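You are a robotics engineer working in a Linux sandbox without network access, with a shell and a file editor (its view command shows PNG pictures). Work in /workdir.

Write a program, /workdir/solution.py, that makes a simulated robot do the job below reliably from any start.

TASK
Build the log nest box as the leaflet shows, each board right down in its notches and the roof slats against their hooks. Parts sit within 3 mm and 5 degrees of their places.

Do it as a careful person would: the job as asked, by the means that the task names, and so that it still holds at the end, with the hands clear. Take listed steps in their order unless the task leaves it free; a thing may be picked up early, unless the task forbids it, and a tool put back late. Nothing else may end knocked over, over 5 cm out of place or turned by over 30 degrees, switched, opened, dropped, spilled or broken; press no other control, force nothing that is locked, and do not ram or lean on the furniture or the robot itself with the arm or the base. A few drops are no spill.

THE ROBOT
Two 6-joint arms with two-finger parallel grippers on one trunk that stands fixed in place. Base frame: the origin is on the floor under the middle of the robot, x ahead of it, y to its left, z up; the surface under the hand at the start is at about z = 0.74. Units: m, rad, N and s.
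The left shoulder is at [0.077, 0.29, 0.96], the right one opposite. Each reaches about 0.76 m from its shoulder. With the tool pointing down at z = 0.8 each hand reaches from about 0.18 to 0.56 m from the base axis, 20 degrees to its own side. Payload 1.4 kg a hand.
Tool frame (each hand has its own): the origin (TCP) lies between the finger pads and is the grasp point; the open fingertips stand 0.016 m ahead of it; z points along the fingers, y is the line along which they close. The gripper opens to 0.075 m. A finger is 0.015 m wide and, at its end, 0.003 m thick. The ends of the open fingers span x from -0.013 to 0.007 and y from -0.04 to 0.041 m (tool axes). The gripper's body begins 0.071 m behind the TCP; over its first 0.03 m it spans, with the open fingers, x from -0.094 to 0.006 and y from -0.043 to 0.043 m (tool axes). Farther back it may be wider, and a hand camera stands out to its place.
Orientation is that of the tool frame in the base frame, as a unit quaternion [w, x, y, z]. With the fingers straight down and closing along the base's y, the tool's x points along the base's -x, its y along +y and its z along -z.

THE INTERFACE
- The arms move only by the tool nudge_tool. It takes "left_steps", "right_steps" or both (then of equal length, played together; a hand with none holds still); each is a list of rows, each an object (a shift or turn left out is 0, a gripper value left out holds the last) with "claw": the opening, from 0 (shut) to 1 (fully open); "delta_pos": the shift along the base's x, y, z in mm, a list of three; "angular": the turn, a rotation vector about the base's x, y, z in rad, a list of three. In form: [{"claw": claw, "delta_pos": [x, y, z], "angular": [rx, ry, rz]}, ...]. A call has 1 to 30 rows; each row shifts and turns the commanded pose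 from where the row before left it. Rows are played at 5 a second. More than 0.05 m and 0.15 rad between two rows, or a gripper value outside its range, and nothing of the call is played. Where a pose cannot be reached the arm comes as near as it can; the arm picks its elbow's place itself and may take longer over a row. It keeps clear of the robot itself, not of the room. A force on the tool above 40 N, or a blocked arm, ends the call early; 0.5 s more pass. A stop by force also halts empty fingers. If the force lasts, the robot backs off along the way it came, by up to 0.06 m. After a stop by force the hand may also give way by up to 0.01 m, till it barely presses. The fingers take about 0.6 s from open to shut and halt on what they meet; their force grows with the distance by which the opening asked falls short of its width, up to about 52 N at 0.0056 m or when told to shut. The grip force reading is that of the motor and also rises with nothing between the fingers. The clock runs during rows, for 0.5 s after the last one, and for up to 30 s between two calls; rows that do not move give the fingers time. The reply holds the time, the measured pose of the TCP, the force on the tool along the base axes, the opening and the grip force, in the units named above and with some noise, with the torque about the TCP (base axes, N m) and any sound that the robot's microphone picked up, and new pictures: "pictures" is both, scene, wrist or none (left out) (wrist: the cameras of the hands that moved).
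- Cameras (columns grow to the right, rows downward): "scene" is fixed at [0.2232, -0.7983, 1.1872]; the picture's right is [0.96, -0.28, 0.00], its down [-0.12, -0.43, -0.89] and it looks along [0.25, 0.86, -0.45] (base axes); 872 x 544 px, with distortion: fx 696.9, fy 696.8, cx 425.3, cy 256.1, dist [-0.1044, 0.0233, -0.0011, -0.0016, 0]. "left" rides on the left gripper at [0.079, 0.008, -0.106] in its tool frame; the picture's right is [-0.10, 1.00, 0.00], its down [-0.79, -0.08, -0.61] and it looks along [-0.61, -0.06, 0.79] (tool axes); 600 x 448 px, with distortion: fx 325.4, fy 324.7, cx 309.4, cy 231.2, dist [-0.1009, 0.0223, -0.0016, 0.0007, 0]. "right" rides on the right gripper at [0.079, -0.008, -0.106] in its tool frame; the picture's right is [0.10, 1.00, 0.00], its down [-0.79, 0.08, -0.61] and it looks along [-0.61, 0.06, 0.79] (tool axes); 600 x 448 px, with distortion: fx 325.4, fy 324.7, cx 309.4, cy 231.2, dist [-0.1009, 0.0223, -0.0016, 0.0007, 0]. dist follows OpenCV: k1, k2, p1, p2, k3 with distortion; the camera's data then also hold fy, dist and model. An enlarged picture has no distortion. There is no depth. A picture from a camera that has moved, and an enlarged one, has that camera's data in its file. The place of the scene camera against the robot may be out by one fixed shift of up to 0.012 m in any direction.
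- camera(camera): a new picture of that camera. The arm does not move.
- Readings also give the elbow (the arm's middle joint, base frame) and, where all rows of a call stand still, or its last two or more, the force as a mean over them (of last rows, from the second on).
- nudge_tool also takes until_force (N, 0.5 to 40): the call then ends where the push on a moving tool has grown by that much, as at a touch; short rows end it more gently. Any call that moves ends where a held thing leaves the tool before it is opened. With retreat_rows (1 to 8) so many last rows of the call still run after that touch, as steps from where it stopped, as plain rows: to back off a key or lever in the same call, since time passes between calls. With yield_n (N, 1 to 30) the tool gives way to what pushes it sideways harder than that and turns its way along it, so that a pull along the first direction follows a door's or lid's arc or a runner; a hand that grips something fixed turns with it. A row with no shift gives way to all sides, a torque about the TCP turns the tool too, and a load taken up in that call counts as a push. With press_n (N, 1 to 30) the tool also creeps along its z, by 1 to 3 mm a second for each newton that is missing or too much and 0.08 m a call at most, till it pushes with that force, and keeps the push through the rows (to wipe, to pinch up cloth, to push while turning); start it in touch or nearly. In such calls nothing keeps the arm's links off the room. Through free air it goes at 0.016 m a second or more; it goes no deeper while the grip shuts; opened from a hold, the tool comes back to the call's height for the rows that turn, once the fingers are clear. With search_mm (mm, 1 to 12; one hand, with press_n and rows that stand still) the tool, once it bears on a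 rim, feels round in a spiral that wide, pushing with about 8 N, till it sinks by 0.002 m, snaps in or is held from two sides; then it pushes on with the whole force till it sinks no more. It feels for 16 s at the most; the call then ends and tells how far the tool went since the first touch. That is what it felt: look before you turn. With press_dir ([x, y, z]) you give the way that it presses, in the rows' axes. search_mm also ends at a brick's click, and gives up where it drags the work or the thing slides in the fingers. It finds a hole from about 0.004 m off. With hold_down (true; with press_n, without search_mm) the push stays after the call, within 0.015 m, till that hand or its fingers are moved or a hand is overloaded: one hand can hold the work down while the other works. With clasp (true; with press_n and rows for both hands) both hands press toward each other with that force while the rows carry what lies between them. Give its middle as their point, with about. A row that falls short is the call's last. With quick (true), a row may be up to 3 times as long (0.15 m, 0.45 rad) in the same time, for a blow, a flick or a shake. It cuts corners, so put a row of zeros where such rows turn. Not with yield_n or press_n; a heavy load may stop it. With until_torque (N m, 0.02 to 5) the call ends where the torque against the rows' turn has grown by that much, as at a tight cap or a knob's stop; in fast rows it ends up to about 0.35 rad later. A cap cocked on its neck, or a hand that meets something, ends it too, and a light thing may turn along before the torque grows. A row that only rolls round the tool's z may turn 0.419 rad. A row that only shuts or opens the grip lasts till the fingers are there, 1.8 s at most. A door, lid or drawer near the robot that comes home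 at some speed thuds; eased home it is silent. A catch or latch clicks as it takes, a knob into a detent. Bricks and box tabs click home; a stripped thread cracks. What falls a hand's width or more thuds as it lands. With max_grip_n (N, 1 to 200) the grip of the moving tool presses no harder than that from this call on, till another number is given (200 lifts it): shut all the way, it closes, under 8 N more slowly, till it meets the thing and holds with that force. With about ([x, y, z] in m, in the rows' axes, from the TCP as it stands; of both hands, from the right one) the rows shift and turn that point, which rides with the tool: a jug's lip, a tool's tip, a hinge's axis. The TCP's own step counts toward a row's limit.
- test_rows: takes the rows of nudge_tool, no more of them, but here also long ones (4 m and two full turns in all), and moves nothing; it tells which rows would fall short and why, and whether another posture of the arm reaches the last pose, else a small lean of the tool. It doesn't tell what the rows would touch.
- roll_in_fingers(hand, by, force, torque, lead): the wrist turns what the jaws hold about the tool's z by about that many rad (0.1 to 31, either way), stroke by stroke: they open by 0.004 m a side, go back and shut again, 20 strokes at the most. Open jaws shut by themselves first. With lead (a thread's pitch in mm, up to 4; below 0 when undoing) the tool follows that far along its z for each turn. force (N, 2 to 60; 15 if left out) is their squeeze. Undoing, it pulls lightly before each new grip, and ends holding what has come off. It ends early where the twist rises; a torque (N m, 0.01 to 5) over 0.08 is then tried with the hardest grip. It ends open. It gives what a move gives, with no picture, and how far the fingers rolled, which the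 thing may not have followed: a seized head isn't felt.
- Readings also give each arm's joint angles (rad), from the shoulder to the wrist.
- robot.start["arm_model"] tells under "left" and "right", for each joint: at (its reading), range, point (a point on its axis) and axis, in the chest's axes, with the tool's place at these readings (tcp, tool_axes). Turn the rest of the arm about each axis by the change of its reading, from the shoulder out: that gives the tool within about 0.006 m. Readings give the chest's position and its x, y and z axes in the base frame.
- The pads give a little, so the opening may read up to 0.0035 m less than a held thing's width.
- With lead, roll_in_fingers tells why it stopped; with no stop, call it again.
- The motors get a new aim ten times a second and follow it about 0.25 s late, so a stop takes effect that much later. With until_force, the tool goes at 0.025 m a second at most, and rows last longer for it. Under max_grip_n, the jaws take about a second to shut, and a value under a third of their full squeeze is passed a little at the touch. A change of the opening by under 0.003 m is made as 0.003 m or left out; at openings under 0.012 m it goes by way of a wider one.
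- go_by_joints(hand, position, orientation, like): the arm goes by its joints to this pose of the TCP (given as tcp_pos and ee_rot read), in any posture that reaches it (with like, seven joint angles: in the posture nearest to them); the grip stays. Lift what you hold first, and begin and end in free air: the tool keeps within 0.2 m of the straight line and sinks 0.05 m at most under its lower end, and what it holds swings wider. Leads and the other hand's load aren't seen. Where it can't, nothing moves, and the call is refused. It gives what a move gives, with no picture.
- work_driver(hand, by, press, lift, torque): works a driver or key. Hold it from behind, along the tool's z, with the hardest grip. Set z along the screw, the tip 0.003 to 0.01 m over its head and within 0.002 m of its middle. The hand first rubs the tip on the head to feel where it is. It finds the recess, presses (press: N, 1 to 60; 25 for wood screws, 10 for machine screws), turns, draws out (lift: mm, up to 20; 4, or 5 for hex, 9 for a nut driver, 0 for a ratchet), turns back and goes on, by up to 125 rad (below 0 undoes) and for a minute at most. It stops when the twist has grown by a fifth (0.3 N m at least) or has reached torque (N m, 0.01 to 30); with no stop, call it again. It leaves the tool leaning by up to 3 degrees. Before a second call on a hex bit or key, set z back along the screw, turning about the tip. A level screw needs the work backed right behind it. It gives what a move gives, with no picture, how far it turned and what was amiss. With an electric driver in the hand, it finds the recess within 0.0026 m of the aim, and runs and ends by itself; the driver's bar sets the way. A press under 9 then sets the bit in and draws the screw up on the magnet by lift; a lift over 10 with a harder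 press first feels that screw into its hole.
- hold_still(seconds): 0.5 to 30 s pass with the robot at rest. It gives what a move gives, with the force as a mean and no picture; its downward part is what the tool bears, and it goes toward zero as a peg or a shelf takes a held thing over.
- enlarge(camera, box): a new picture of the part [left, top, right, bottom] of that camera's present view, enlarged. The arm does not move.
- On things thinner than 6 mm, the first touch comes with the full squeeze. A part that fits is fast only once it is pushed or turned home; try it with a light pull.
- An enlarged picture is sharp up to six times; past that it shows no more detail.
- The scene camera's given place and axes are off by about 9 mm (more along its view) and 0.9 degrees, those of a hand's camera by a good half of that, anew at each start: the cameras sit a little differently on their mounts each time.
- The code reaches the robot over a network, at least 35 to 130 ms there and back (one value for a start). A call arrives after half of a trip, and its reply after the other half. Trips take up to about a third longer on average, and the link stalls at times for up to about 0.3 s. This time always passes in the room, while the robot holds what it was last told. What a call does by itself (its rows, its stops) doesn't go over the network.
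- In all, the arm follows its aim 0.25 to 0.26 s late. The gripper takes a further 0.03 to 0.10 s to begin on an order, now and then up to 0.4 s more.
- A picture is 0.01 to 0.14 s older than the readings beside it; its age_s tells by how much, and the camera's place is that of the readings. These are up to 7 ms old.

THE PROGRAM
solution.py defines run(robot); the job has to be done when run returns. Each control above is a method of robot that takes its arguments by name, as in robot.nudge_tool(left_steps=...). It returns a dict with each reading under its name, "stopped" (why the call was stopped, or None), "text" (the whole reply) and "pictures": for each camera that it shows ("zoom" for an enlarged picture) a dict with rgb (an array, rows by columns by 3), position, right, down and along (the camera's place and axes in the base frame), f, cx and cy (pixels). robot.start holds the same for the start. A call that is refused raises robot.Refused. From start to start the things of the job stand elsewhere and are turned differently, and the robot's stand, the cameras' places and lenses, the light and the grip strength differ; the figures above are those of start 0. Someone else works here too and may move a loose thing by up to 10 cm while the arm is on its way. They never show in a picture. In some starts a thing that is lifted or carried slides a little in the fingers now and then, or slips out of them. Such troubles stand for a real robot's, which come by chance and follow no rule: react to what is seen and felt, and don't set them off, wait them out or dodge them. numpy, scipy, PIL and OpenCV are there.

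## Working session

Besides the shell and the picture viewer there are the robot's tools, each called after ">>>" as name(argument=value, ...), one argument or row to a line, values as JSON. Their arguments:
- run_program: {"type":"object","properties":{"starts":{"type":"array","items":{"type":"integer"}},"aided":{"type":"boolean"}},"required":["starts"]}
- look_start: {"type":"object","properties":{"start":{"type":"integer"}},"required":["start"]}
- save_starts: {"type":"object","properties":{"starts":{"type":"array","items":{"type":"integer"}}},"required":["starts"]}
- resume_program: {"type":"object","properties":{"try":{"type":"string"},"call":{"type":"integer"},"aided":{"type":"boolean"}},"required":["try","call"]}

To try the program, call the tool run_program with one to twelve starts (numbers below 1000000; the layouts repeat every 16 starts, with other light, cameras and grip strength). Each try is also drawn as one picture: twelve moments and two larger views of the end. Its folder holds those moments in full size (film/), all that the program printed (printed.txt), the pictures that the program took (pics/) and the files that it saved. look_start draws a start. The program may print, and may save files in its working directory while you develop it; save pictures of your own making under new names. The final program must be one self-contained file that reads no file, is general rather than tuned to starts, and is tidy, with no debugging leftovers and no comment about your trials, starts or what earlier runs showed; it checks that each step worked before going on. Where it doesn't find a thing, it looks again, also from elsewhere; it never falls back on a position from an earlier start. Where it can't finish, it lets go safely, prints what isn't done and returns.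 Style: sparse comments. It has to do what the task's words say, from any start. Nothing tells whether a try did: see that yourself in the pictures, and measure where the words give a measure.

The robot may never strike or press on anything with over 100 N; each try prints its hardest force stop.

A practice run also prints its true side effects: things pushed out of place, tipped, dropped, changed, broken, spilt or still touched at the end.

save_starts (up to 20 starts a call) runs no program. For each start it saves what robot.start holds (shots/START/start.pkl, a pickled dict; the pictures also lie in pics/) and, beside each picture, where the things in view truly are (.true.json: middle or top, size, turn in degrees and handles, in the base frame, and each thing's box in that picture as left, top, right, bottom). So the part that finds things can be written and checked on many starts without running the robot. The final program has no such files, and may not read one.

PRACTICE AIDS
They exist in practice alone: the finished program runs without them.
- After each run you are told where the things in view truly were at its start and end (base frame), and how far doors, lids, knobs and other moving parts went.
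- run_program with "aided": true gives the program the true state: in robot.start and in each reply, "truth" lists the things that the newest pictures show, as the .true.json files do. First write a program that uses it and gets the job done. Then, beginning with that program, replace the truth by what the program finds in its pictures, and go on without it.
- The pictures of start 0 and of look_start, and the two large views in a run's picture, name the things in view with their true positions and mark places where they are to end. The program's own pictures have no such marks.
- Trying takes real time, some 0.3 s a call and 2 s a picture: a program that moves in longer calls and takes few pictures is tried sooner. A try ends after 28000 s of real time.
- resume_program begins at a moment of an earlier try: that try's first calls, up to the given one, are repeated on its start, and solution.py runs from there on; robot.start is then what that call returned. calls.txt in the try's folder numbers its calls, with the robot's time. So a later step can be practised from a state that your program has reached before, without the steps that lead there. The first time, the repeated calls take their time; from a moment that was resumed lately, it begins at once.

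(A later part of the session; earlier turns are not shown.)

View /workdir/tmp/a.png

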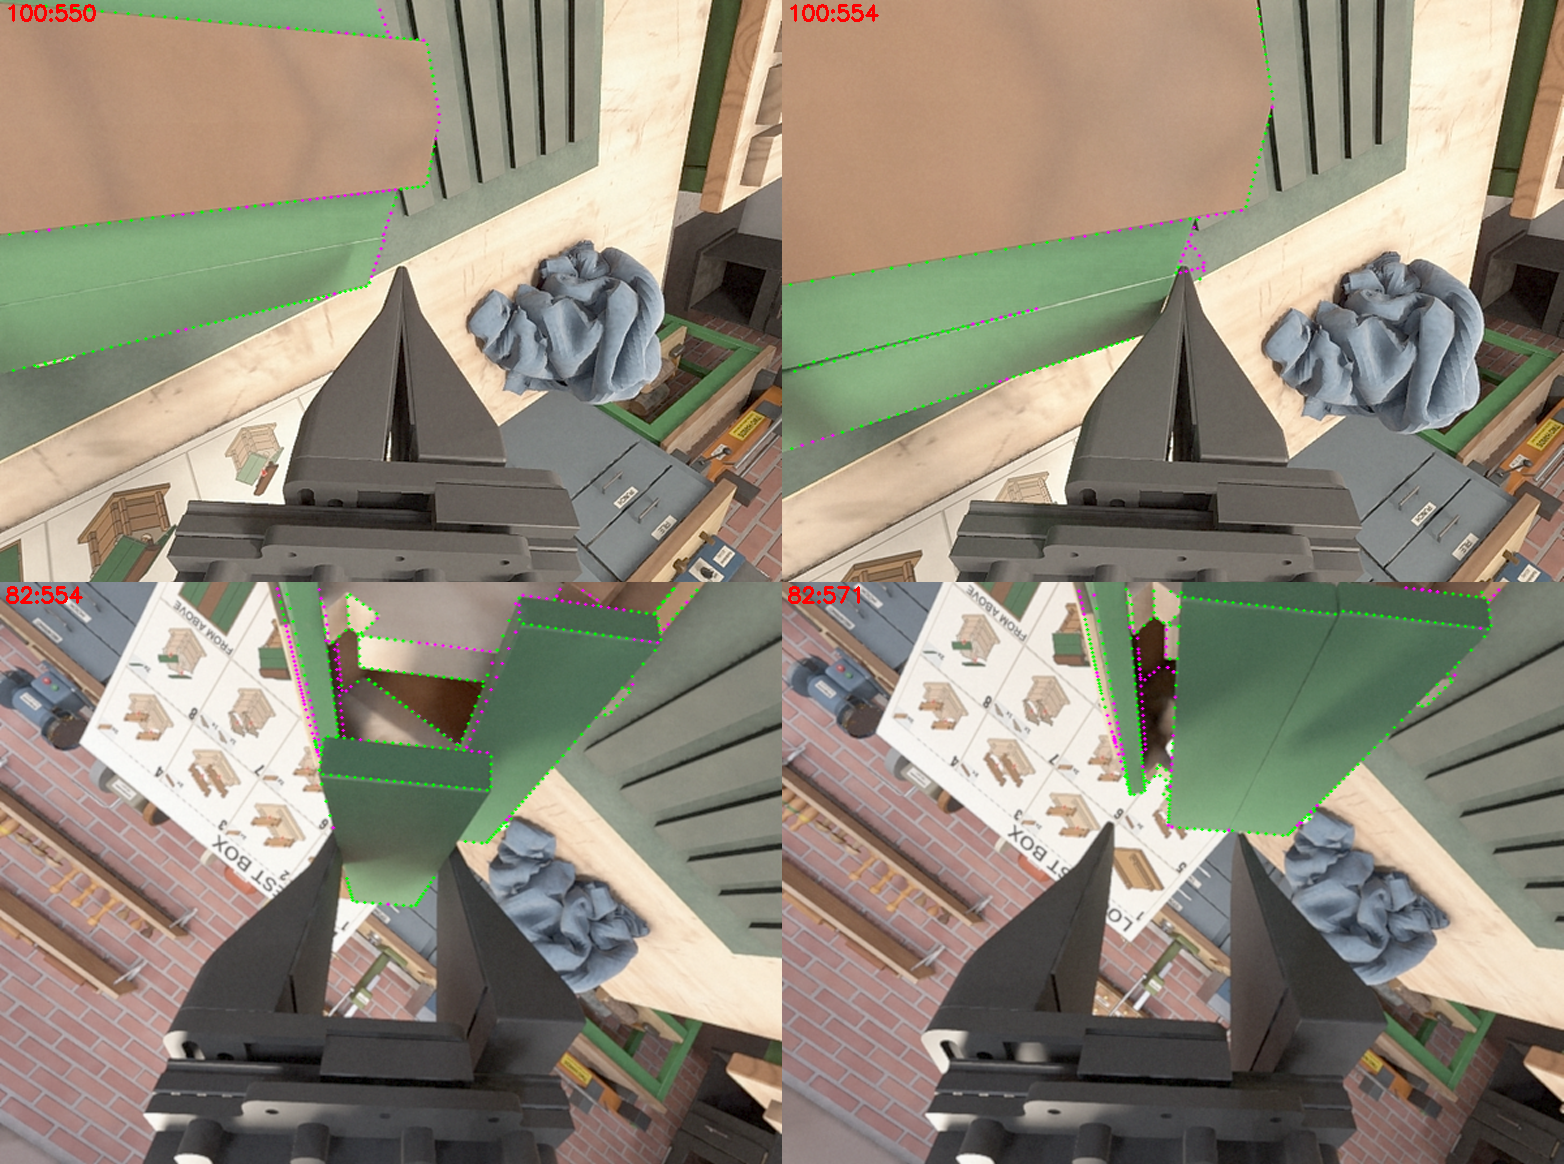

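```bash
cd /workdir && wc -l src/*.py && cat build.py && cat tmp/hooks.py && df -h . | tail -1
```

```text
   186 src/a_kin.py
   179 src/b_shapes.py
   313 src/c_vision.py
    73 src/d_belief.py
   208 src/e_arm.py
   311 src/f_bench.py
   317 src/g_plan.py
   663 src/h_build.py
  2250 total
"""build.py [final | dev | EXPERIMENT.py] [RUN CALL to resume from]: joins src/*.py into solution.py"""
import glob,re,sys
mode=sys.argv[1] if len(sys.argv)>1 else 'dev'
s=''.join(open(f).read() for f in sorted(glob.glob('/workdir/src/[a-z]_*.py')))
if mode=='final':
    s=re.sub(r'(?m)^ *if DEBUG: .*\n','',s); assert 'DEBUG' not in s
else:
    if mode!='dev': s+='\n\n'+open(mode).read()
    if len(sys.argv)>2: s+='\nSTATE=(%s,%r)\n'%(sys.argv[3],open(f'/workdir/runs/{sys.argv[2]}/state_{sys.argv[3]}.txt').read())
    s+=open('/workdir/tmp/hooks.py').read()
compile(s,'solution.py','exec'); open('/workdir/solution.py','w').write(s); print(len(s.splitlines()),'lines')


import pickle, time, traceback
np.set_printoptions(precision=2, suppress=True, linewidth=170)
NOTES, VERBOSE = [], False


def fmt(T):
    return '(%.1f %.1f %.1f | %.1f tilt %.1f)' % (*(T[:3, 3] * 1000), heading(T) / DEG, math.acos(min(1, abs(T[2, 2]))) / DEG)


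def DEBUG(*a):
    NOTES.append(' '.join(str(fmt(x) if isinstance(x, np.ndarray) and x.shape == (4, 4) else '%.2f' % x if isinstance(x, float) else x) for x in a))
    FILE.write('%3d %s\n' % (FIRST + len(CALLS), NOTES[-1])); FILE.flush()


def bare(r):
    return {**r, 'pictures': {k: {a: b for a, b in p.items() if a != 'rgb'} for k, p in r.get('pictures', {}).items()}}


CALLS = []


class Recorder:
    def __init__(self, robot):
        self.robot, self.start, self.Refused = robot, robot.start, robot.Refused

    def __getattr__(self, name):
        def call(**k):
            t = time.time()
            try:
                r = getattr(self.robot, name)(**k)
            except self.Refused as e:
                CALLS.append((name, k, str(e), time.time() - t)); DEBUG('REFUSED', str(e)[:200])
                raise
            CALLS.append((name, k, bare(r), time.time() - t))
            if name == 'nudge_tool' and 'out of reach' in r['text']: DEBUG('REACH', r['text'].split('out of reach')[1][35:130].split('\n')[0])
            if r.get('stopped'): DEBUG('STOPPED', r['stopped'], r['text'][:200].replace('\n', ' '))
            return r
        return call


import io, base64, zlib
FIRST = 0


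globals().update({'SLOT%d' % k: s for k, s in enumerate(SLOTS)})


def named():
    return {k: v for k, v in globals().items() if isinstance(v, (Shape, type, Slot))}


class Packer(pickle.Pickler):
    def persistent_id(self, obj):
        if isinstance(obj, Recorder): return 'robot'
        if isinstance(obj, (Shape, type, Slot)): return next((k for k, v in named().items() if v is obj), None)


def unpack(text, robot):
    u = pickle.Unpickler(io.BytesIO(zlib.decompress(base64.b64decode(text))))
    u.persistent_load = lambda k: robot if k == 'robot' else globals()[k]
    return u.load()


def snapshot(bench):
    f = io.BytesIO(); Packer(f).dump(bench)
    open('state_%d.txt' % (FIRST + len(CALLS)), 'wb').write(base64.b64encode(zlib.compress(f.getvalue())))


plain_step = Builder.step
Builder.step = lambda self: (snapshot(self.bench), plain_step(self))[1]
inner_run = run
if 'STATE' in globals():
    FIRST = STATE[0]

    def inner_run(robot):
        global Bench
        bench, real = unpack(STATE[1], robot), Bench
        Bench = lambda robot: bench
        builder = Builder(robot)
        Bench = real
        resumed(builder) if "resumed" in globals() else builder.build()
        builder.wind_up()


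def run(robot):
    global FILE
    FILE = open('notes.txt', 'w')
    t = time.time()
    try:
        inner_run(Recorder(robot))
    except Exception:
        print(traceback.format_exc()[-900:]); DEBUG(traceback.format_exc())
    finally:
        print('calls %d, real %.0f s, in calls %.0f s' % (len(CALLS), time.time() - t, sum(c[3] for c in CALLS)))
        pickle.dump((robot.start, CALLS), open('log.pkl', 'wb'))
/dev/vda        252G   23G   59G  29% /
```

```bash
cd /workdir && cat src/a_kin.py src/b_shapes.py
```

```text
import collections
import contextlib
import functools
import itertools
import math

import cv2
import numpy as np
from scipy.linalg import block_diag
from scipy.optimize import linear_sum_assignment
from scipy.sparse.csgraph import shortest_path
from scipy.spatial import ConvexHull
from scipy.spatial.transform import Rotation

MM = 1e-3
DEG = math.pi / 180
X, Y, Z = np.eye(3)
MAT = 0.75
RANDOM = np.random.default_rng(0)


# ---------------------------------------------------------------- rigid motions

def pose(p=(0, 0, 0), R=np.eye(3)):
    T = np.zeros(np.shape(p)[:-1] + (4, 4))
    T[..., :3, :3], T[..., :3, 3], T[..., 3, 3] = R, p, 1
    return T


def shift(x=0.0, y=0.0, z=0.0):
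    return pose((x, y, z))


def turn(vector):
    return pose(R=cv2.Rodrigues(np.asarray(vector, float))[0])


def inv(T):
    return pose(-T[:3, :3].T @ T[:3, 3], T[:3, :3].T)


def apply(T, points):
    return np.asarray(points) @ T[:3, :3].T + T[:3, 3]


def rotvec(R):
    return Rotation.from_matrix(R[:3, :3]).as_rotvec()


def nudged(T, d):
    """T shifted by d[:3] and turned about its own origin by d[3:], both in base axes."""
    return pose(T[:3, 3] + d[:3], turn(d[3:])[:3, :3] @ T[:3, :3])


def difference(A, B):
    """The d for which nudged(B, d) is A."""
    return np.r_[A[:3, 3] - B[:3, 3], rotvec(A[:3, :3] @ B[:3, :3].T)]


def between(A, B, count):
    d = difference(B, A)
    return [nudged(A, d * k / count) for k in range(1, count + 1)]


def norm(v):
    return float(np.linalg.norm(v))


def wrap(angle):
    return (angle + math.pi) % (2 * math.pi) - math.pi


def heading(T):
    return math.atan2(T[1, 0], T[0, 0])


def level(x, y, z, yaw):
    return shift(x, y, z) @ turn(Z * yaw)


def sites_on_mat(xs, ys, degrees):
    x, y, yaw = np.reshape(np.meshgrid(xs, ys, degrees, indexing="ij"), (3, -1))
    return pose(np.c_[x, y, np.full(len(x), MAT)], Rotation.from_rotvec(np.outer(yaw * DEG, Z)).as_matrix())


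def scatter(mm, degrees, T=np.eye(4)):
    """The covariance of a pose known to so many millimetres and degrees: one number each, or three in the axes of T."""
    return spun(T) @ np.diag(np.r_[np.full(3, MM) * mm, np.full(3, DEG) * degrees] ** 2) @ spun(T).T


def carry(lever):
    """Turns a small motion of a body at one point into its motion at another."""
    C = np.eye(6)
    C[:3, 3:] = np.cross(lever, np.eye(3))
    return C


def spun(T):
    return np.kron(np.eye(2), T[:3, :3])


DOWN = pose(R=np.diag([-1.0, 1.0, -1.0]))


# ---------------------------------------------------------------- arm kinematics

class Chain:
    """Forward and inverse kinematics of one arm, from the model that the robot reports."""
    JOINTS = [0, 1, 3, 4, 5, 6]

    def __init__(self, model, chest):
        at, point, axis, limits = (np.array(model[k], float)[self.JOINTS] for k in ("at", "point", "axis", "range"))
        axis /= np.linalg.norm(axis, axis=1, keepdims=True)
        self.low, self.high = limits.T
        self.point, self.axis = np.zeros((6, 3)), np.zeros((6, 3))
        T = pose(chest)
        for j in range(6):
            self.point[j], self.axis[j] = apply(T, point[j]), np.round(T[:3, :3] @ axis[j])
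            T = T @ pose(point[j]) @ turn(-at[j] * axis[j]) @ pose(-point[j])
        self.twists = np.array([pose(np.cross(p, a), np.cross(np.eye(3), a)) for p, a in zip(self.point, self.axis)])
        self.twists[:, 3, 3] = 0
        self.tool = T @ pose(model["tcp"], np.array(model["tool_axes"]).T)
        self.tool[:3, :3] = np.round(self.tool[:3, :3])
        self.wrist = np.array([self.point[5, 0], *self.point[4, 1:]])
        self.wrist_in_tool = apply(inv(self.tool), self.wrist)
        self.links = [(b - a)[[0, 2]] for a, b in zip(self.point[1:4], [*self.point[2:4], self.wrist])]

    def stages(self, q):
        q = np.asarray(q)[..., None, None]
        steps = np.eye(4) + np.sin(q) * self.twists + (1 - np.cos(q)) * (self.twists @ self.twists)
        return np.array(list(itertools.accumulate(np.moveaxis(steps, -3, 0), np.matmul)))

    def forward(self, q):
        """The tool's pose for any array of joint angles."""
        return self.stages(q)[-1] @ self.tool

    def frames(self, q):
        """The tool's pose, and a point and the axis of every joint."""
        stages = self.stages(q)
        points, axes = np.einsum("jab,kjb->kja", stages[:, :3, :3], [self.point, self.axis])
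        return stages[-1] @ self.tool, points + stages[:, :3, 3], axes

    def solve(self, T):
        """Elbow-up joint angles for any array of tool poses, and the reach (m) that each leaves to spare."""
        R = T[..., :3, :3]
        w = T[..., :3, 3] + R @ self.wrist_in_tool - self.point[0]
        swing = np.arctan2(w[..., 1], w[..., 0])
        out = np.cos(swing)[..., None] * R[..., 0, :] + np.sin(swing)[..., None] * R[..., 1, :]
        side = np.cos(swing)[..., None] * R[..., 1, :] - np.sin(swing)[..., None] * R[..., 0, :]
        sign = self.tool[1, 2]
        q5 = np.arccos(np.clip(side[..., 2] * sign, -1, 1))
        pitch = np.arctan2(out[..., 2], R[..., 2, 2]) % (2 * math.pi)
        q6 = np.arctan2(side[..., 0], side[..., 1]) * self.axis[5, 1] * sign
        (a, b, c), tilt = [norm(v) for v in self.links], [math.atan2(*v) for v in self.links]
        r = np.hypot(w[..., 0], w[..., 1]) - (self.point[1, 0] - self.point[0, 0]) - c * np.sin(pitch + tilt[2])
        h = w[..., 2] - (self.point[1, 2] - self.point[0, 2]) - c * np.cos(pitch + tilt[2])
        bend = np.arccos(np.clip((r * r + h * h - a * a - b * b) / (2 * a * b), -1, 1))
        q2 = np.arctan2(r, h) - np.arctan2(b * np.sin(bend), a + b * np.cos(bend)) - tilt[0]
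        q3 = bend + tilt[0] - tilt[1]
        q = np.stack([swing * self.axis[0, 2], q2, q3, pitch - q2 - q3, q5, q6], -1)
        return q, a + b - np.hypot(r, h)

    def inverse(self, T):
        return self.solve(T)[0]

    def limited(self, T):
        """Joint angles for any array of tool poses, kept within their ranges."""
        return np.clip(self.inverse(T), self.low + 0.01, self.high - 0.01)

    def feasible(self, T):
        """The poses themselves where the joints can take them; else poses at their places, turned as little as need be."""
        near = T
        for _ in range(6):
            near = self.forward(self.limited(pose(T[..., :3, 3], near[..., :3, :3])))
        return near

    def forearm(self, T):
        """Points along the forearm, from the elbow to the wrist, for an array of tool poses."""
        q = self.inverse(T)
        points = [self.point[1] - self.point[0]]
        for (out, up), angle in zip(self.links, np.cumsum(q[..., 1:4], -1).T):
            c, s = np.cos(angle), np.sin(angle)
            points.append(points[-1] + np.stack([out * c + up * s, 0 * c, up * c - out * s], -1))
        points = np.concatenate([np.linspace(points[1], points[2], 6), points[3][None]])
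        swing = q[..., 0] * self.axis[0, 2]
        return self.point[0] + np.stack([points[..., 0] * np.cos(swing), points[..., 0] * np.sin(swing), points[..., 2]], -1)


# ---------------------------------------------------------------- shapes of the parts and the hand (mm)

# Shades are ranges of log brightness, red over green and green over blue, all against the mat's.
SHADE = np.array([[1 / 3, 1, 0], [1 / 3, -1, 1], [1 / 3, 0, -1]])
PALE, GREEN = ((-0.3, 1.1), (0.03, 0.26), (-0.16, 0.09)), ((-0.8, 0.6), (-0.33, -0.015), (0.035, 0.27))
GREY, BARE = ((-0.9, -0.1), (0.08, 0.16), (-0.12, -0.04)), ((-0.3, 0.3), (0, 0), (0, 0))


def alike(tone, shades):
    shade = tone @ SHADE
    return np.all((shade > shades[..., 0]) & (shade < shades[..., 1]), -1)


class Shape:
    """A union of convex pieces with their shades, the edges that a camera can see on it, and the ways in which it can lie."""

    def __init__(self, name, shades, pieces, edges=(), rests=(), count=1):
        self.name, self.count, self.shades = name, count, np.broadcast_to(shades, (len(pieces), 3, 2))
        self.edges = np.array(edges, float).reshape(-1, 2, 3) * MM
        hulls = [np.unique(np.round(ConvexHull(np.array(p, float) * MM).equations, 7), axis=0) for p in pieces]
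        most = max(len(h) for h in hulls)
        self.planes = np.array([np.vstack([h] + [h[:1]] * (most - len(h))) for h in hulls])
        self.pieces = [np.array(p, float) * MM for p in pieces]
        self.corners = np.unique(np.vstack(self.pieces), axis=0)
        self.low, self.high = self.corners.min(0), self.corners.max(0)
        self.twins = np.array([np.eye(4), turn(Z * math.pi)])
        rolls = [turn(X * a * DEG) for a in rests]
        self.rests = [shift(z=-apply(R, self.corners)[:, 2].min()) @ R for R in rolls]

    def skin(self):
        """Points all over the shape, about 12 mm apart."""
        lines = [np.linspace(a, b, int(norm(b - a) / 0.004) + 2)
                 for piece in self.pieces for a, b in itertools.combinations(piece, 2)]
        points = np.vstack([self.corners] + lines)
        first = np.unique(np.floor(points / 0.012), axis=0, return_index=True)[1]
        return points[np.union1d(first, np.arange(len(self.corners)))]

    def core(self):
        return np.vstack([p.mean(0) + k * (p - p.mean(0)) for p in self.pieces for k in (0.2, 0.45, 0.7)])

    def distance(self, points):
        """A lower bound of each point's distance from the shape; negative inside."""
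        return (self.planes[..., :3] @ points.T + self.planes[..., 3:]).max(1).min(0)


def extrude(profile, axis, a, b):
    return [np.insert(np.array(p, float), axis, w) for w in (a, b) for p in profile]


def outline(profile, axis, a, b):
    v, n = extrude(profile, axis, a, b), len(profile)
    return [(v[k + i], v[k + (i + 1) % n]) for k in (0, n) for i in range(n)] + [(v[i], v[n + i]) for i in range(n)]


def rect(u0, u1, v0, v1):
    return [(u0, v0), (u1, v0), (u1, v1), (u0, v1)]


def mirrored(half):
    return half + [(-u, v) for u, v in reversed(half)]


def notch(z, inward, depth=10):
    """The profile of one notch in an edge at height z, from the middle of the board outward."""
    return [(44, z), (45.5, z + 1.5 * inward), (45.5, z + depth * inward),
            (58.5, z + depth * inward), (58.5, z + 1.5 * inward), (60, z)]


def log_pieces(z0, z1, web0, web1, y):
    spans = [(-45.5, 45.5, z0, z1), (58.5, 72, z0, z1), (-72, -58.5, z0, z1), (-72, 72, web0, web1)]
    return [extrude(rect(*s), 1, y - 6, y + 6) for s in spans]


def make_board():
    h = 19.8
    profile = mirrored(notch(-h, 1) + [(72, -h), (72, h)] + notch(h, -1)[::-1])
    pieces = log_pieces(-h, h, 10 - h, h - 10, 0)
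    board = Shape("wall board", ((-0.8, 0.9), (0.125, 0.48), (0.06, 0.24)), pieces, outline(profile, 1, -6, 6), (0, 90), 10)
    board.twins = np.vstack([board.twins, board.twins @ turn(X * math.pi)])
    return board


def make_floor():
    plate, sill = rect(-81.7, 81.7, -81.7, 81.7), mirrored([(72, 15), (72, 35)] + notch(35, -1)[::-1])
    pieces, edges = [extrude(plate, 2, 0, 15)], outline(plate, 2, 0, 15)
    for y in (-52, 52):
        pieces += log_pieces(15, 35, 15, 25, y)
        edges += outline(sill, 1, y - 6, y + 6)
    return Shape("floor", ((-0.6, 0.7), (0.23, 0.41), (0.13, 0.27)), pieces, edges, (0,))


def make_gable():
    hook = [(72, 8), (74.2, 8), (80.5, 20.5), (76.6, 23.4), (72, 17)]
    profile = mirrored(notch(0, 1) + [(72, 0)] + hook + [(6.5, 62.8), (6.5, 52.8)])
    halves = [[(6.5, 10), (72, 10), (72, 17), (6.5, 62.8)], hook, rect(58.5, 72, 0, 10)]
    flats = halves + [[(-u, v) for u, v in p] for p in halves] + [rect(-45.5, 45.5, 0, 10), rect(-6.5, 6.5, 10, 52.8)]
    return Shape("gable", PALE, [extrude(p, 1, -6, 6) for p in flats], outline(profile, 1, -6, 6), (0, 90), 2)


def make_slat():
    plate, batten = rect(-76, 76, -19, 19), rect(-43.5, 43.5, -11, 11)
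    pieces = [extrude(plate, 2, 0, 9.4), extrude(batten, 2, -4, 0)]
    return Shape("roof slat", (GREEN, PALE), pieces, outline(plate, 2, 0, 9.4) + outline(batten, 2, -4, 0), (0, 180), 4)


def make_ridge():
    cap, keel = [(-21, 24.6), (21, 24.6), (21, 33.2), (0, 40.6), (-21, 33.2)], mirrored(notch(0, 1, 8) + [(72, 0), (72, 24.6)])
    pieces = [extrude(cap, 0, -78, 78)] + log_pieces(0, 24.6, 8, 24.6, 0)
    edges = outline(cap, 0, -78, 78) + outline(keel, 1, -6, 6)
    return Shape("ridge", ((-1.0, 0.35), (0.2, 0.39), (0.01, 0.125)), pieces, edges, (0, 58.6, 160.6))


@functools.lru_cache(None)
def make_hand(gap):
    """The gripper in its tool frame, open by gap. A finger's sections are (z, back, inner face, outer face)."""
    sections = [(16, -3.8, 0, 2.6), (9, -11.1, 0, 3.9), (-11, -28.6, 0.7, 7.4), (-48, -62.1, 3.2, 22.8), (-62, -72, 3.5, 25)]
    pieces, edges = [], []
    for side in (-1, 1):
        rings = [[(x, side * (gap / 2 + y), z) for x, y in rect(back, 6.7, inner, outer)]
                 for z, back, inner, outer in sections]
        pieces += [a + b for a, b in zip(rings, rings[1:])]
        edges += [(a[k], b[k]) for a, b in zip(rings, rings[1:4]) for k in range(3)] + [rings[0][1:3]]
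    wide = max(gap / 2 + 25, 45)
    pieces += [extrude(rect(-94, 6.7, -wide, wide), 2, -100, -62), extrude(rect(-85, 0, -40, 40), 2, -210, -100),
               extrude(rect(52, 108, -30, 30), 2, -145, -92)]
    return Shape("hand", GREY, pieces, edges)


def make_solid(name, *boxes):
    return Shape(name, GREY, [extrude(rect(*box[:4]), 2, *box[4:]) for box in boxes])


LIMB = make_solid("limb", (-38, 38, -38, 38, -38, 38))
TRUNK = make_solid("trunk", (-200, 160, -480, 480, 600, 868), (0, 118, 240, 360, 868, 1000), (0, 118, -360, -240, 868, 1000))
BOARD, FLOOR, GABLE, SLAT, RIDGE = KIT = make_board(), make_floor(), make_gable(), make_slat(), make_ridge()


class Body:
    """A shape at a pose, perhaps riding on a parent."""

    def __init__(self, shape, T, parent=None):
        self.shape, self.T, self.parent = shape, T, parent
        self.trust, self.doubts, self.taps, self.slot = 0.0, 0, 0, None
        self.local = inv(parent.T) @ T if parent else T

    def levers(self):
        return spun(self.parent.T) if self.parent else np.eye(6)

    def correct(self, d):
        self.local = nudged(self.local, d)

    def refresh(self):
        self.T = self.parent.T @ self.local if self.parent else self.local


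def clearance(shape, poses, bodies):
    """For each pose of a shape, how far it stays from the bodies (0.03 m at most)."""
    poses = np.asarray(poses)
    room = np.full(len(poses), 0.03)
    reach = np.linalg.norm(shape.corners, axis=1).max() + 0.03
    for body in bodies:
        box, local = body.shape, inv(body.T) @ poses
        close = np.flatnonzero(np.maximum(box.low - local[:, :3, 3], local[:, :3, 3] - box.high).max(1) < reach)
        points = shape.skin @ local[close, :3, :3].transpose(0, 2, 1) + local[close, None, :3, 3]
        near = np.nonzero(np.all((points > box.low - 0.03) & (points < box.high + 0.03), 2))
        np.minimum.at(room, close[near[0]], box.distance(points[near]))
    return room


def overlap(a, b):
    """Whether two bodies take up the same room."""
    if norm(a.T[:3, 3] - b.T[:3, 3]) > 0.2:
        return False
    inside = [np.mean(q.shape.distance(apply(inv(q.T) @ p.T, p.shape.core)) < 0) for p, q in ((a, b), (b, a))]
    return max(inside) > 0.08
```

```bash
cd /workdir && cat src/c_vision.py src/d_belief.py
```

```text
# ---------------------------------------------------------------- pictures and edge fitting

def camera_pose(picture):
    u, _, v = np.linalg.svd(np.array([picture["right"], picture["down"], picture["along"]]).T)
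    return pose(picture["position"], u @ v)


class View:
    """An undistorted picture from a camera, with the hand that stands in its way."""

    def __init__(self, picture, camera, hand=None):
        self.rgb, self.camera, self.hand = picture["rgb"], camera, hand
        self.f, self.centre = picture["f"], np.array([picture["cx"], picture["cy"]])
        self.size = np.array(self.rgb.shape[1::-1])
        self.tone = np.log(cv2.GaussianBlur(self.rgb.astype(np.float32), (0, 0), 0.8) + 20)
        self.grid = np.mgrid[3:self.size[0]:6, 3:self.size[1]:6].reshape(2, -1).T.astype(float)

    def balance(self, mat, weight):
        """Makes the tones relative to the mat's shade. Refines that shade from this picture and returns it."""
        shades, rays = self.lookup(self.grid[None])[0] @ SHADE, self.rays(self.grid)
        hand, spots = cast(self.eye, rays, self.riders)[1] == 0, self.ground(rays)
        if mat is None:
            mat = np.r_[4.7, np.median(shades[hand], 0)[1:] - np.mean(GREY, 1)[1:]]
        shades, found = shades[~hand & (np.abs(spots[:, :2] - [0.4, 0]) < [0.2, 0.4]).all(1)], mat
        for window in (0.05, 0.035) if weight else (0.07, 0.045, 0.035):
            alike = shades[np.all(np.abs(shades - found) < [0.7, window, window], 1)]
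            found = np.median(alike, 0) if len(alike) > 60 else found
        mat = np.r_[found[0], (mat[1:] * weight + found[1:] * (len(alike) + 1)) / (weight + len(alike) + 1)]
        self.tone -= (mat @ np.linalg.inv(SHADE)).astype(np.float32)
        return mat, weight + len(alike)

    @property
    def eye(self):
        return self.camera.T[:3, 3]

    @property
    def riders(self):
        return [Body(self.hand, self.camera.T @ inv(self.camera.local))] if self.hand else []

    def project(self, points):
        c = (points - self.eye) @ self.camera.T[:3, :3]
        return c[..., :2] / np.maximum(c[..., 2:], 1e-3) * self.f + self.centre, c[..., 2]

    def rays(self, pixels):
        c = np.concatenate([(pixels - self.centre) / self.f, np.ones(pixels.shape[:-1] + (1,))], -1)
        return c @ self.camera.T[:3, :3].T

    def ground(self, rays, height=MAT):
        return self.eye + rays * (height - self.eye[2]) / np.minimum(rays[..., 2:], -1e-3)

    def inside(self, pixels, margin=2):
        return np.all((pixels >= margin) & (pixels <= self.size - 1 - margin), -1)

    def frames(self, shape, T):
        return self.inside(self.project(apply(T, shape.corners))[0], -4).all()

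    def lookup(self, pixels):
        p = pixels.astype(np.float32)
        return cv2.remap(self.tone, p[..., 0], p[..., 1], cv2.INTER_LINEAR, borderMode=cv2.BORDER_REPLICATE)

    def patches(self):
        """For each kind of part, a half-size map of where its shades are near."""
        maps = {s: alike(self.tone[::2, ::2, None], np.unique(s.shades, axis=0)).any(2) for s in KIT}
        return {s: cv2.dilate(maps[s].astype(np.uint8), np.ones((3, 3))) for s in KIT}

    def halved(self, points):
        at = (self.project(points)[0].clip(-9, 9999) * 0.5 + 0.25).astype(np.int32).clip(0, self.size // 2 - 1)
        return at[..., 1], at[..., 0]

    def edge_maps(self):
        """Half-size maps of edges in brightness and in hue, one for each of twelve directions."""
        small = cv2.resize(self.tone, None, fx=0.5, fy=0.5, interpolation=cv2.INTER_AREA)
        small, maps = cv2.GaussianBlur(small, (0, 0), 0.5), []
        for plane in (small.mean(2), 2 * (small[..., 0] - small[..., 1])):
            gx, gy = (cv2.Sobel(plane, cv2.CV_32F, *d, scale=0.125) for d in ((1, 0), (0, 1)))
            size = np.hypot(gx, gy) + 1e-6
            for a in np.arange(12) * 30 * DEG:
                facing = np.clip((gx * math.cos(a) + gy * math.sin(a)) / size, 0, 1) ** 6
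                maps.append(cv2.GaussianBlur(facing * size / (size + 0.06), (0, 0), 0.8))
        maps = np.array(maps)
        maps[:, [0, -1]] = maps[:, :, [0, -1]] = 0
        return maps

    def segments(self):
        """Straight edges in the picture, longest first."""
        planes = self.tone.mean(2) * 95 + 150, (self.tone[..., 0] - self.tone[..., 1]) * 200 + 100
        found = [cv2.createLineSegmentDetector().detect(p.clip(0, 255).astype(np.uint8))[0] for p in planes]
        ends = np.vstack([np.zeros((0, 1, 4))] + [f for f in found if f is not None]).reshape(-1, 2, 2)
        length = np.linalg.norm(ends[:, 1] - ends[:, 0], axis=1)
        order = np.argsort(-length)
        return ends[order[length[order] > 22]]


def cast(origin, rays, bodies):
    """For each ray: the depth of the first hit, the body's index (or -1), and the face's normal and shades."""
    depth, index = np.full(len(rays), np.inf), np.full(len(rays), -1)
    normal, shades = np.tile(Z, (len(rays), 1)), np.tile(BARE, (len(rays), 1, 1))
    for k, body in enumerate(bodies):
        shape, R = body.shape, body.T[:3, :3]
        o, d = (origin - body.T[:3, 3]) @ R, rays @ R + 1e-12
        a, b = (shape.low - o) / d, (shape.high - o) / d
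        near, far = np.minimum(a, b).max(1), np.maximum(a, b).min(1)
        some = np.flatnonzero((near < far) & (far > 0) & (near < depth))
        if not len(some):
            continue
        slope = (d[some] @ shape.planes[..., :3].reshape(-1, 3).T).reshape(len(some), *shape.planes.shape[:2]) + 1e-15
        t = -(shape.planes[..., :3] @ o + shape.planes[..., 3]) / slope
        entry = np.where(slope < 0, t, -np.inf)
        first = entry.max(2)
        first[(first > np.where(slope > 0, t, np.inf).min(2)) | (first < 0)] = np.inf
        piece, rows = first.argmin(1), np.arange(len(some))
        hit = first[rows, piece] < depth[some]
        face = entry[rows, piece].argmax(1)
        depth[some[hit]], index[some[hit]] = first[rows, piece][hit], k
        normal[some[hit]], shades[some[hit]] = shape.planes[piece[hit], face[hit], :3] @ R.T, shape.shades[piece[hit]]
    return depth, index, normal, shades


def expected_tone(normal, shades):
    tones = np.c_[shades[:, 0, 1] - 0.3, shades[:, 1:].mean(2)] @ np.linalg.inv(SHADE)
    return tones + np.log(0.65 + 0.35 * np.clip(normal[:, 2:], -0.5, 1))


class Edges:
    """Points on the edges of some bodies that one view should show, each with the contrast to expect."""

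    def __init__(self, view, targets, others=(), spacing=6.0):
        riders = view.riders
        bodies = targets + [b for b in others if b not in targets] + riders
        self.view, self.targets = view, targets
        owner, local, tangent = [], [], []
        for k, body in enumerate(targets):
            ends = body.shape.edges
            px, depth = view.project(apply(body.T, ends))
            counts = np.minimum(np.linalg.norm(px[:, 1] - px[:, 0], axis=1) / spacing + 0.4, 70).astype(int)
            counts[depth.min(1) < 0.01] = 0
            which = np.repeat(np.arange(len(ends)), counts)
            along = (np.arange(len(which)) - np.repeat(np.cumsum(counts) - counts, counts) + 0.5) / counts[which]
            step = ends[which, 1] - ends[which, 0]
            owner.append(np.full(len(which), k))
            local.append(ends[which, 0] + along[:, None] * step)
            tangent.append(step / np.linalg.norm(step, axis=1, keepdims=True) @ body.T[:3, :3].T)
        self.owner, self.local, tangent = np.concatenate(owner), np.vstack(local), np.vstack(tangent)
        points = self.points()
        px, depth = view.project(points)
        along = view.project(points + tangent * 1e-4)[0] - px
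        self.normal = along[:, ::-1] * [1, -1] / (np.linalg.norm(along, axis=1, keepdims=True) + 1e-12)
        keep = view.inside(px, 4)
        keep[keep] = cast(view.eye, view.rays(px[keep]), bodies)[0] > depth[keep] - 0.6 * MM
        self.keep(keep)
        px, n = px[keep], keep.sum()
        offsets = np.array([-3.0, -0.6, 0.6, 3.0])[:, None, None]
        _, index, *faces = cast(view.eye, view.rays(px + offsets * self.normal).reshape(-1, 3), bodies)
        tone, index = expected_tone(*faces).reshape(4, n, 3), index.reshape(4, n)
        self.contrast = tone[2] - tone[1]
        self.open = (index[1] < 0) != (index[2] < 0)
        clutter = np.maximum(np.linalg.norm(tone[0] - tone[1], axis=1), np.linalg.norm(tone[3] - tone[2], axis=1))
        size = np.linalg.norm(self.contrast, axis=1)
        racked = points[keep, 2] < MAT + 0.009
        self.weight = np.clip(size / 0.5, 0, 1) * np.where(clutter > 0.15, 0.4, 1.0) * np.where(racked, 0.3, 1.0)
        self.keep((size > 0.1) & np.all(index < len(bodies) - len(riders), 0))

    def keep(self, mask):
        for name in ("owner", "local", "normal", "contrast", "open", "weight"):
            if hasattr(self, name):
                setattr(self, name, getattr(self, name)[mask])

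    def points(self):
        T = np.array([b.T for b in self.targets])[self.owner]
        return np.einsum("nij,nj->ni", T[:, :3, :3], self.local) + T[:, :3, 3]

    def match(self, reach):
        """Finds up to three candidate places for each point along its normal, with their strengths."""
        self.found = self.strength = np.zeros((0, 3))
        if not len(self.owner):
            return
        px = self.view.project(self.points())[0]
        offsets = np.arange(-reach - 1, reach + 1.01, 0.5)
        line = px[:, None] + offsets[None, :, None] * self.normal[:, None]
        side = 1.5 * (self.normal[:, ::-1] * [1, -1])[:, None]
        colour = np.exp(sum(self.view.lookup(line + k * side) for k in (-1, 0, 1)) / 3)
        slope = (colour[:, 4:] - colour[:, :-4]) / colour.mean(1, keepdims=True)
        unit = self.contrast / np.linalg.norm(self.contrast, axis=1, keepdims=True)
        unsigned = np.where(self.open, 0.6, 0.15)[:, None] * np.linalg.norm(slope, axis=2)
        s = np.maximum(np.einsum("nkc,nc->nk", slope, unit), unsigned)
        peak = np.where((s[:, 1:-1] > s[:, :-2]) & (s[:, 1:-1] >= s[:, 2:]), s[:, 1:-1], 0)
        best = np.argsort(-peak, axis=1)[:, :3]
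        a, b, c = (np.take_along_axis(s, best + k, 1) for k in range(3))
        fine = np.clip(0.5 * (a - c) / np.minimum(a - 2 * b + c, -1e-9), -0.5, 0.5)
        self.found = np.sum(px * self.normal, 1)[:, None] + offsets[best + 3] + 0.5 * fine
        strength = np.take_along_axis(peak, best, 1)
        self.strength = np.clip((strength - 0.03) / 0.12, 0, 1) * np.sqrt(strength / (strength[:, :1] + 1e-9))

    def residuals(self, scale):
        """The miss in pixels of the likeliest candidate of each point, and how much to believe it."""
        miss = self.found - np.sum(self.view.project(self.points())[0] * self.normal, 1)[:, None]
        belief = self.strength / (1 + (miss / scale) ** 2) ** 2
        pick = belief.argmax(1)[:, None]
        return np.take_along_axis(miss, pick, 1)[:, 0], np.take_along_axis(belief, pick, 1)[:, 0]

    def gradients(self):
        """The points, and how each one's pixel moves along its normal as it moves in the room."""
        points, R = self.points(), self.view.camera.T[:3, :3]
        c = (points - self.view.eye) @ R
        g = np.c_[self.normal, -np.sum(self.normal * c[:, :2], 1) / c[:, 2]] * self.view.f / c[:, 2:]
        return points, g @ R.T

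    def scores(self, points):
        """For each row of trial places (one for every point), how much like these edges the picture is there."""
        parts = np.c_[self.contrast.mean(1), 2 * (self.contrast[:, 0] - self.contrast[:, 1])]
        channel = np.abs(parts).argmax(1)
        toward = self.normal * np.sign(parts[np.arange(len(parts)), channel])[:, None]
        direction, at = np.round(np.arctan2(toward[:, 1], toward[:, 0]) / (30 * DEG)).astype(int), self.view.halved(points)
        same, opposite = (self.view.edge_maps[(channel * 12 + (direction + k) % 12, *at)] for k in (0, 6))
        return np.maximum(same, 0.6 * self.open * opposite) @ self.weight / (self.weight.sum() + 3)

    def tally(self):
        """For each body: how much edge should show, and how much of it does."""
        self.match(3)
        n = len(self.targets)
        return np.bincount(self.owner, self.weight, n), np.bincount(self.owner, self.residuals(1.5)[1] * self.weight, n)

    def agreement(self):
        """The share of the edges that shows: of all, and of those that fix the first body along its length."""
        self.match(3)
        belief, slope = self.residuals(1.5)[1], self.gradients()[1]
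        lengthwise = self.weight * (np.abs(slope @ self.targets[0].T[:3, 0]) > 0.25 * np.linalg.norm(slope, axis=1))
        return belief @ self.weight / (self.weight.sum() + 3), belief @ lengthwise / (lengthwise.sum() + 1)


def solve(view, bodies, others, means, covariance, stages=((8, 3.0), (4, 1.5), (3, 1.0))):
    """Moves the camera and the bodies to fit the picture, given their joint prior. Returns the new covariance."""
    things, information = [view.camera] + bodies, np.linalg.inv(covariance)
    for reach, scale in stages:
        edges = Edges(view, bodies, others)
        edges.match(reach)
        rows = np.arange(len(edges.owner))
        # Bright faces look a little wider than they are; that must not pass for nearness.
        glare = np.eye(len(bodies))[edges.owner] * np.sign(edges.contrast.sum(1, keepdims=True))
        for step in range(5):
            miss, belief = edges.residuals(scale * max(1.0, 2.0 - 0.5 * step))
            points, slope = edges.gradients()
            origins = np.array([b.T[:3, 3] for b in bodies])[edges.owner]
            J = np.zeros((len(rows), len(things), 6))
            J[:, 0] = -np.c_[slope, np.cross(points - view.eye, slope)]
            J[rows, edges.owner + 1] = np.c_[slope, np.cross(points - origins, slope)]
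            J, w = J.reshape(len(rows), 6 * len(things)), belief * edges.weight / (1.5 * scale) ** 2
            J -= glare @ ((glare.T * w) @ J / (np.abs(glare.T) @ w + 1)[:, None])
            H = information + J.T @ (J * w[:, None])
            pull = information @ np.concatenate([difference(T, t.T) for T, t in zip(means, things)])
            for thing, d in zip(things, np.linalg.solve(H, pull + J.T @ (miss * w)).reshape(-1, 6)):
                thing.T = nudged(thing.T, d)
    return np.linalg.inv(H)


def likeliest_motion(edges, T, covariance, samples=3000):
    """Tries motions of all the edges about T, drawn from a covariance, and returns the best as a transform."""
    edges.keep(np.arange(len(edges.owner)) % (len(edges.owner) // 160 + 1) == 0)
    levers, random = edges.points() - T[:3, 3], np.random.default_rng(0)
    root, best = np.linalg.cholesky(covariance), np.zeros((1, 6))
    for width in (1.3, 0.4, 0.15):
        z = np.vstack([best, best[np.arange(samples) % len(best)] + width * random.standard_normal((samples, 6))])
        d = z @ root.T
        moved = levers @ Rotation.from_rotvec(d[:, 3:]).as_matrix().transpose(0, 2, 1) + d[:, None, :3] + T[:3, 3]
        best = z[np.argsort(0.002 * (z * z).sum(1) - edges.scores(moved))[:10]]
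    return nudged(T, root @ best[0]) @ inv(T)


def resting_guesses(view, segment, shape, rest, height):
    """Poses of a resting shape that lay one of its long upper edges on a straight edge in the picture."""
    rays = view.rays(segment)
    n = np.cross(*rays)
    ends = apply(shift(z=height) @ rest, shape.edges)
    long = np.linalg.norm(ends[:, 1] - ends[:, 0], axis=1) > 0.07
    upper = ends[:, :, 2].max(1) > height + 0.011
    seen = set()
    for a, b in ends[long & upper]:
        u, middle = b - a, (a + b) / 2
        ray = rays.mean(0)
        on = view.eye + ray * (middle[2] - view.eye[2]) / ray[2]
        ratio = -n[2] * u[2] / (norm(n[:2]) * norm(u[:2]) + 1e-12)
        if abs(ratio) > 1 or ray[2] > -0.15:
            continue
        for sign in (1, -1):
            yaw = math.atan2(n[1], n[0]) - math.atan2(u[1], u[0]) + sign * math.acos(ratio)
            T = turn(Z * yaw)
            T = pose(on - apply(T, middle)) @ T @ shift(z=height) @ rest
            key = tuple(np.round(np.r_[T[:3, 3], np.sort(apply(T, shape.corners)[:, 0])[:8]], 4))
            if key not in seen:
                seen.add(key)
                yield T, np.cross(n, Z) / norm(n[:2])


def purity(view, bodies, others):
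    """The share of what should show of some bodies that has their shades."""
    corners = view.project(np.vstack([apply(b.T, b.shape.corners) for b in bodies]))[0].clip(0, view.size - 1)
    pixels = np.stack(np.meshgrid(*np.linspace(corners.min(0), corners.max(0), 28).T), -1).reshape(-1, 2)
    rays, tones = view.rays(pixels), view.lookup(pixels[None])[0]
    depth, index, _, shades = cast(view.eye, rays, bodies + [b for b in others if b not in bodies] + view.riders)
    low = view.eye[2] + rays[:, 2] * depth.clip(0, 9) < MAT + 0.01
    weight = sum((index == k) * np.where(low & (b.shape is not SLAT and b.T[2, 2] > 0.9), 0.01, 1) for k, b in enumerate(bodies))
    return (weight @ alike(tones, shades) + 5e-6) / (weight.sum() + 1e-5)


def other_side_up(view, body, others):
    """A slat has the same outline either way up; only its pale batten tells."""
    flipped, others = Body(SLAT, body.T @ shift(z=SLAT.high[2]) @ turn(X * math.pi)), [b for b in others if b is not body]
    return body.shape is SLAT and purity(view, [flipped], others) > max(purity(view, [body], others) + 0.1, 0.75)


# ---------------------------------------------------------------- what is known, and how well

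class Belief:
    """A Kalman filter over the arms' errors and the poses of cameras and parts. Parents come before their riders."""

    def __init__(self):
        self.sizes, self.P = {}, np.zeros((0, 0))

    def block(self, thing):
        start = sum(self.sizes[t] for t in itertools.takewhile(lambda t: t is not thing, self.sizes))
        return slice(start, start + self.sizes[thing])

    def add(self, thing, covariance):
        self.sizes[thing], self.P = len(covariance), block_diag(self.P, covariance)
        return thing

    def drop(self, thing):
        block = self.block(thing)
        self.P = np.delete(np.delete(self.P, block, 0), block, 1)
        del self.sizes[thing]

    def blur(self, thing, covariance, keep=1.0):
        block = self.block(thing)
        self.P[block] *= np.reshape(keep, (-1, 1))
        self.P[:, block] *= keep
        self.P[block, block] += covariance

    def sway(self, shares, covariance):
        """Blurs several things by one common motion, of which each takes its share."""
        J = np.zeros((len(self.P), 6))
        for thing, share in shares.items():
            J[self.block(thing)] = share * np.eye(6)
        self.P += J @ covariance @ J.T

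    def refresh(self):
        for thing in self.sizes:
            thing.refresh()

    def spread(self, thing):
        """How unsure a body's place on its parent is (m)."""
        return math.sqrt(np.diag(self.P)[self.block(thing)][:3].sum())

    def jacobian(self, thing):
        J = np.zeros((6, len(self.P)))
        J[:, self.block(thing)] = thing.levers()
        return J + carry(thing.T[:3, 3] - thing.parent.T[:3, 3]) @ self.jacobian(thing.parent) if thing.parent else J

    def between(self, thing, other):
        """The covariance of one thing's pose as seen from another."""
        J = self.jacobian(thing) - carry(thing.T[:3, 3] - other.T[:3, 3]) @ self.jacobian(other)
        return J @ self.P @ J.T

    def prior(self, things):
        """The things' joint prior, as poses, covariance and the gain that leads back to the state."""
        found = [t.T for t in things]
        self.refresh()
        means, J = [t.T for t in things], np.vstack([self.jacobian(t) for t in things])
        for thing, T in zip(things, found):
            thing.T = T
        S = J @ self.P @ J.T
        return means, S, np.linalg.solve(S, J @ self.P).T

    def absorb(self, things, covariance):
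        """Takes in the poses that the things have been fitted to, and their covariance."""
        means, S, gain = self.prior(things)
        step = gain @ np.concatenate([difference(t.T, T) for t, T in zip(things, means)])
        self.P -= gain @ (S - covariance) @ gain.T
        self.P = (self.P + self.P.T) / 2
        for thing in self.sizes:
            thing.correct(step[self.block(thing)])
        self.refresh()
```

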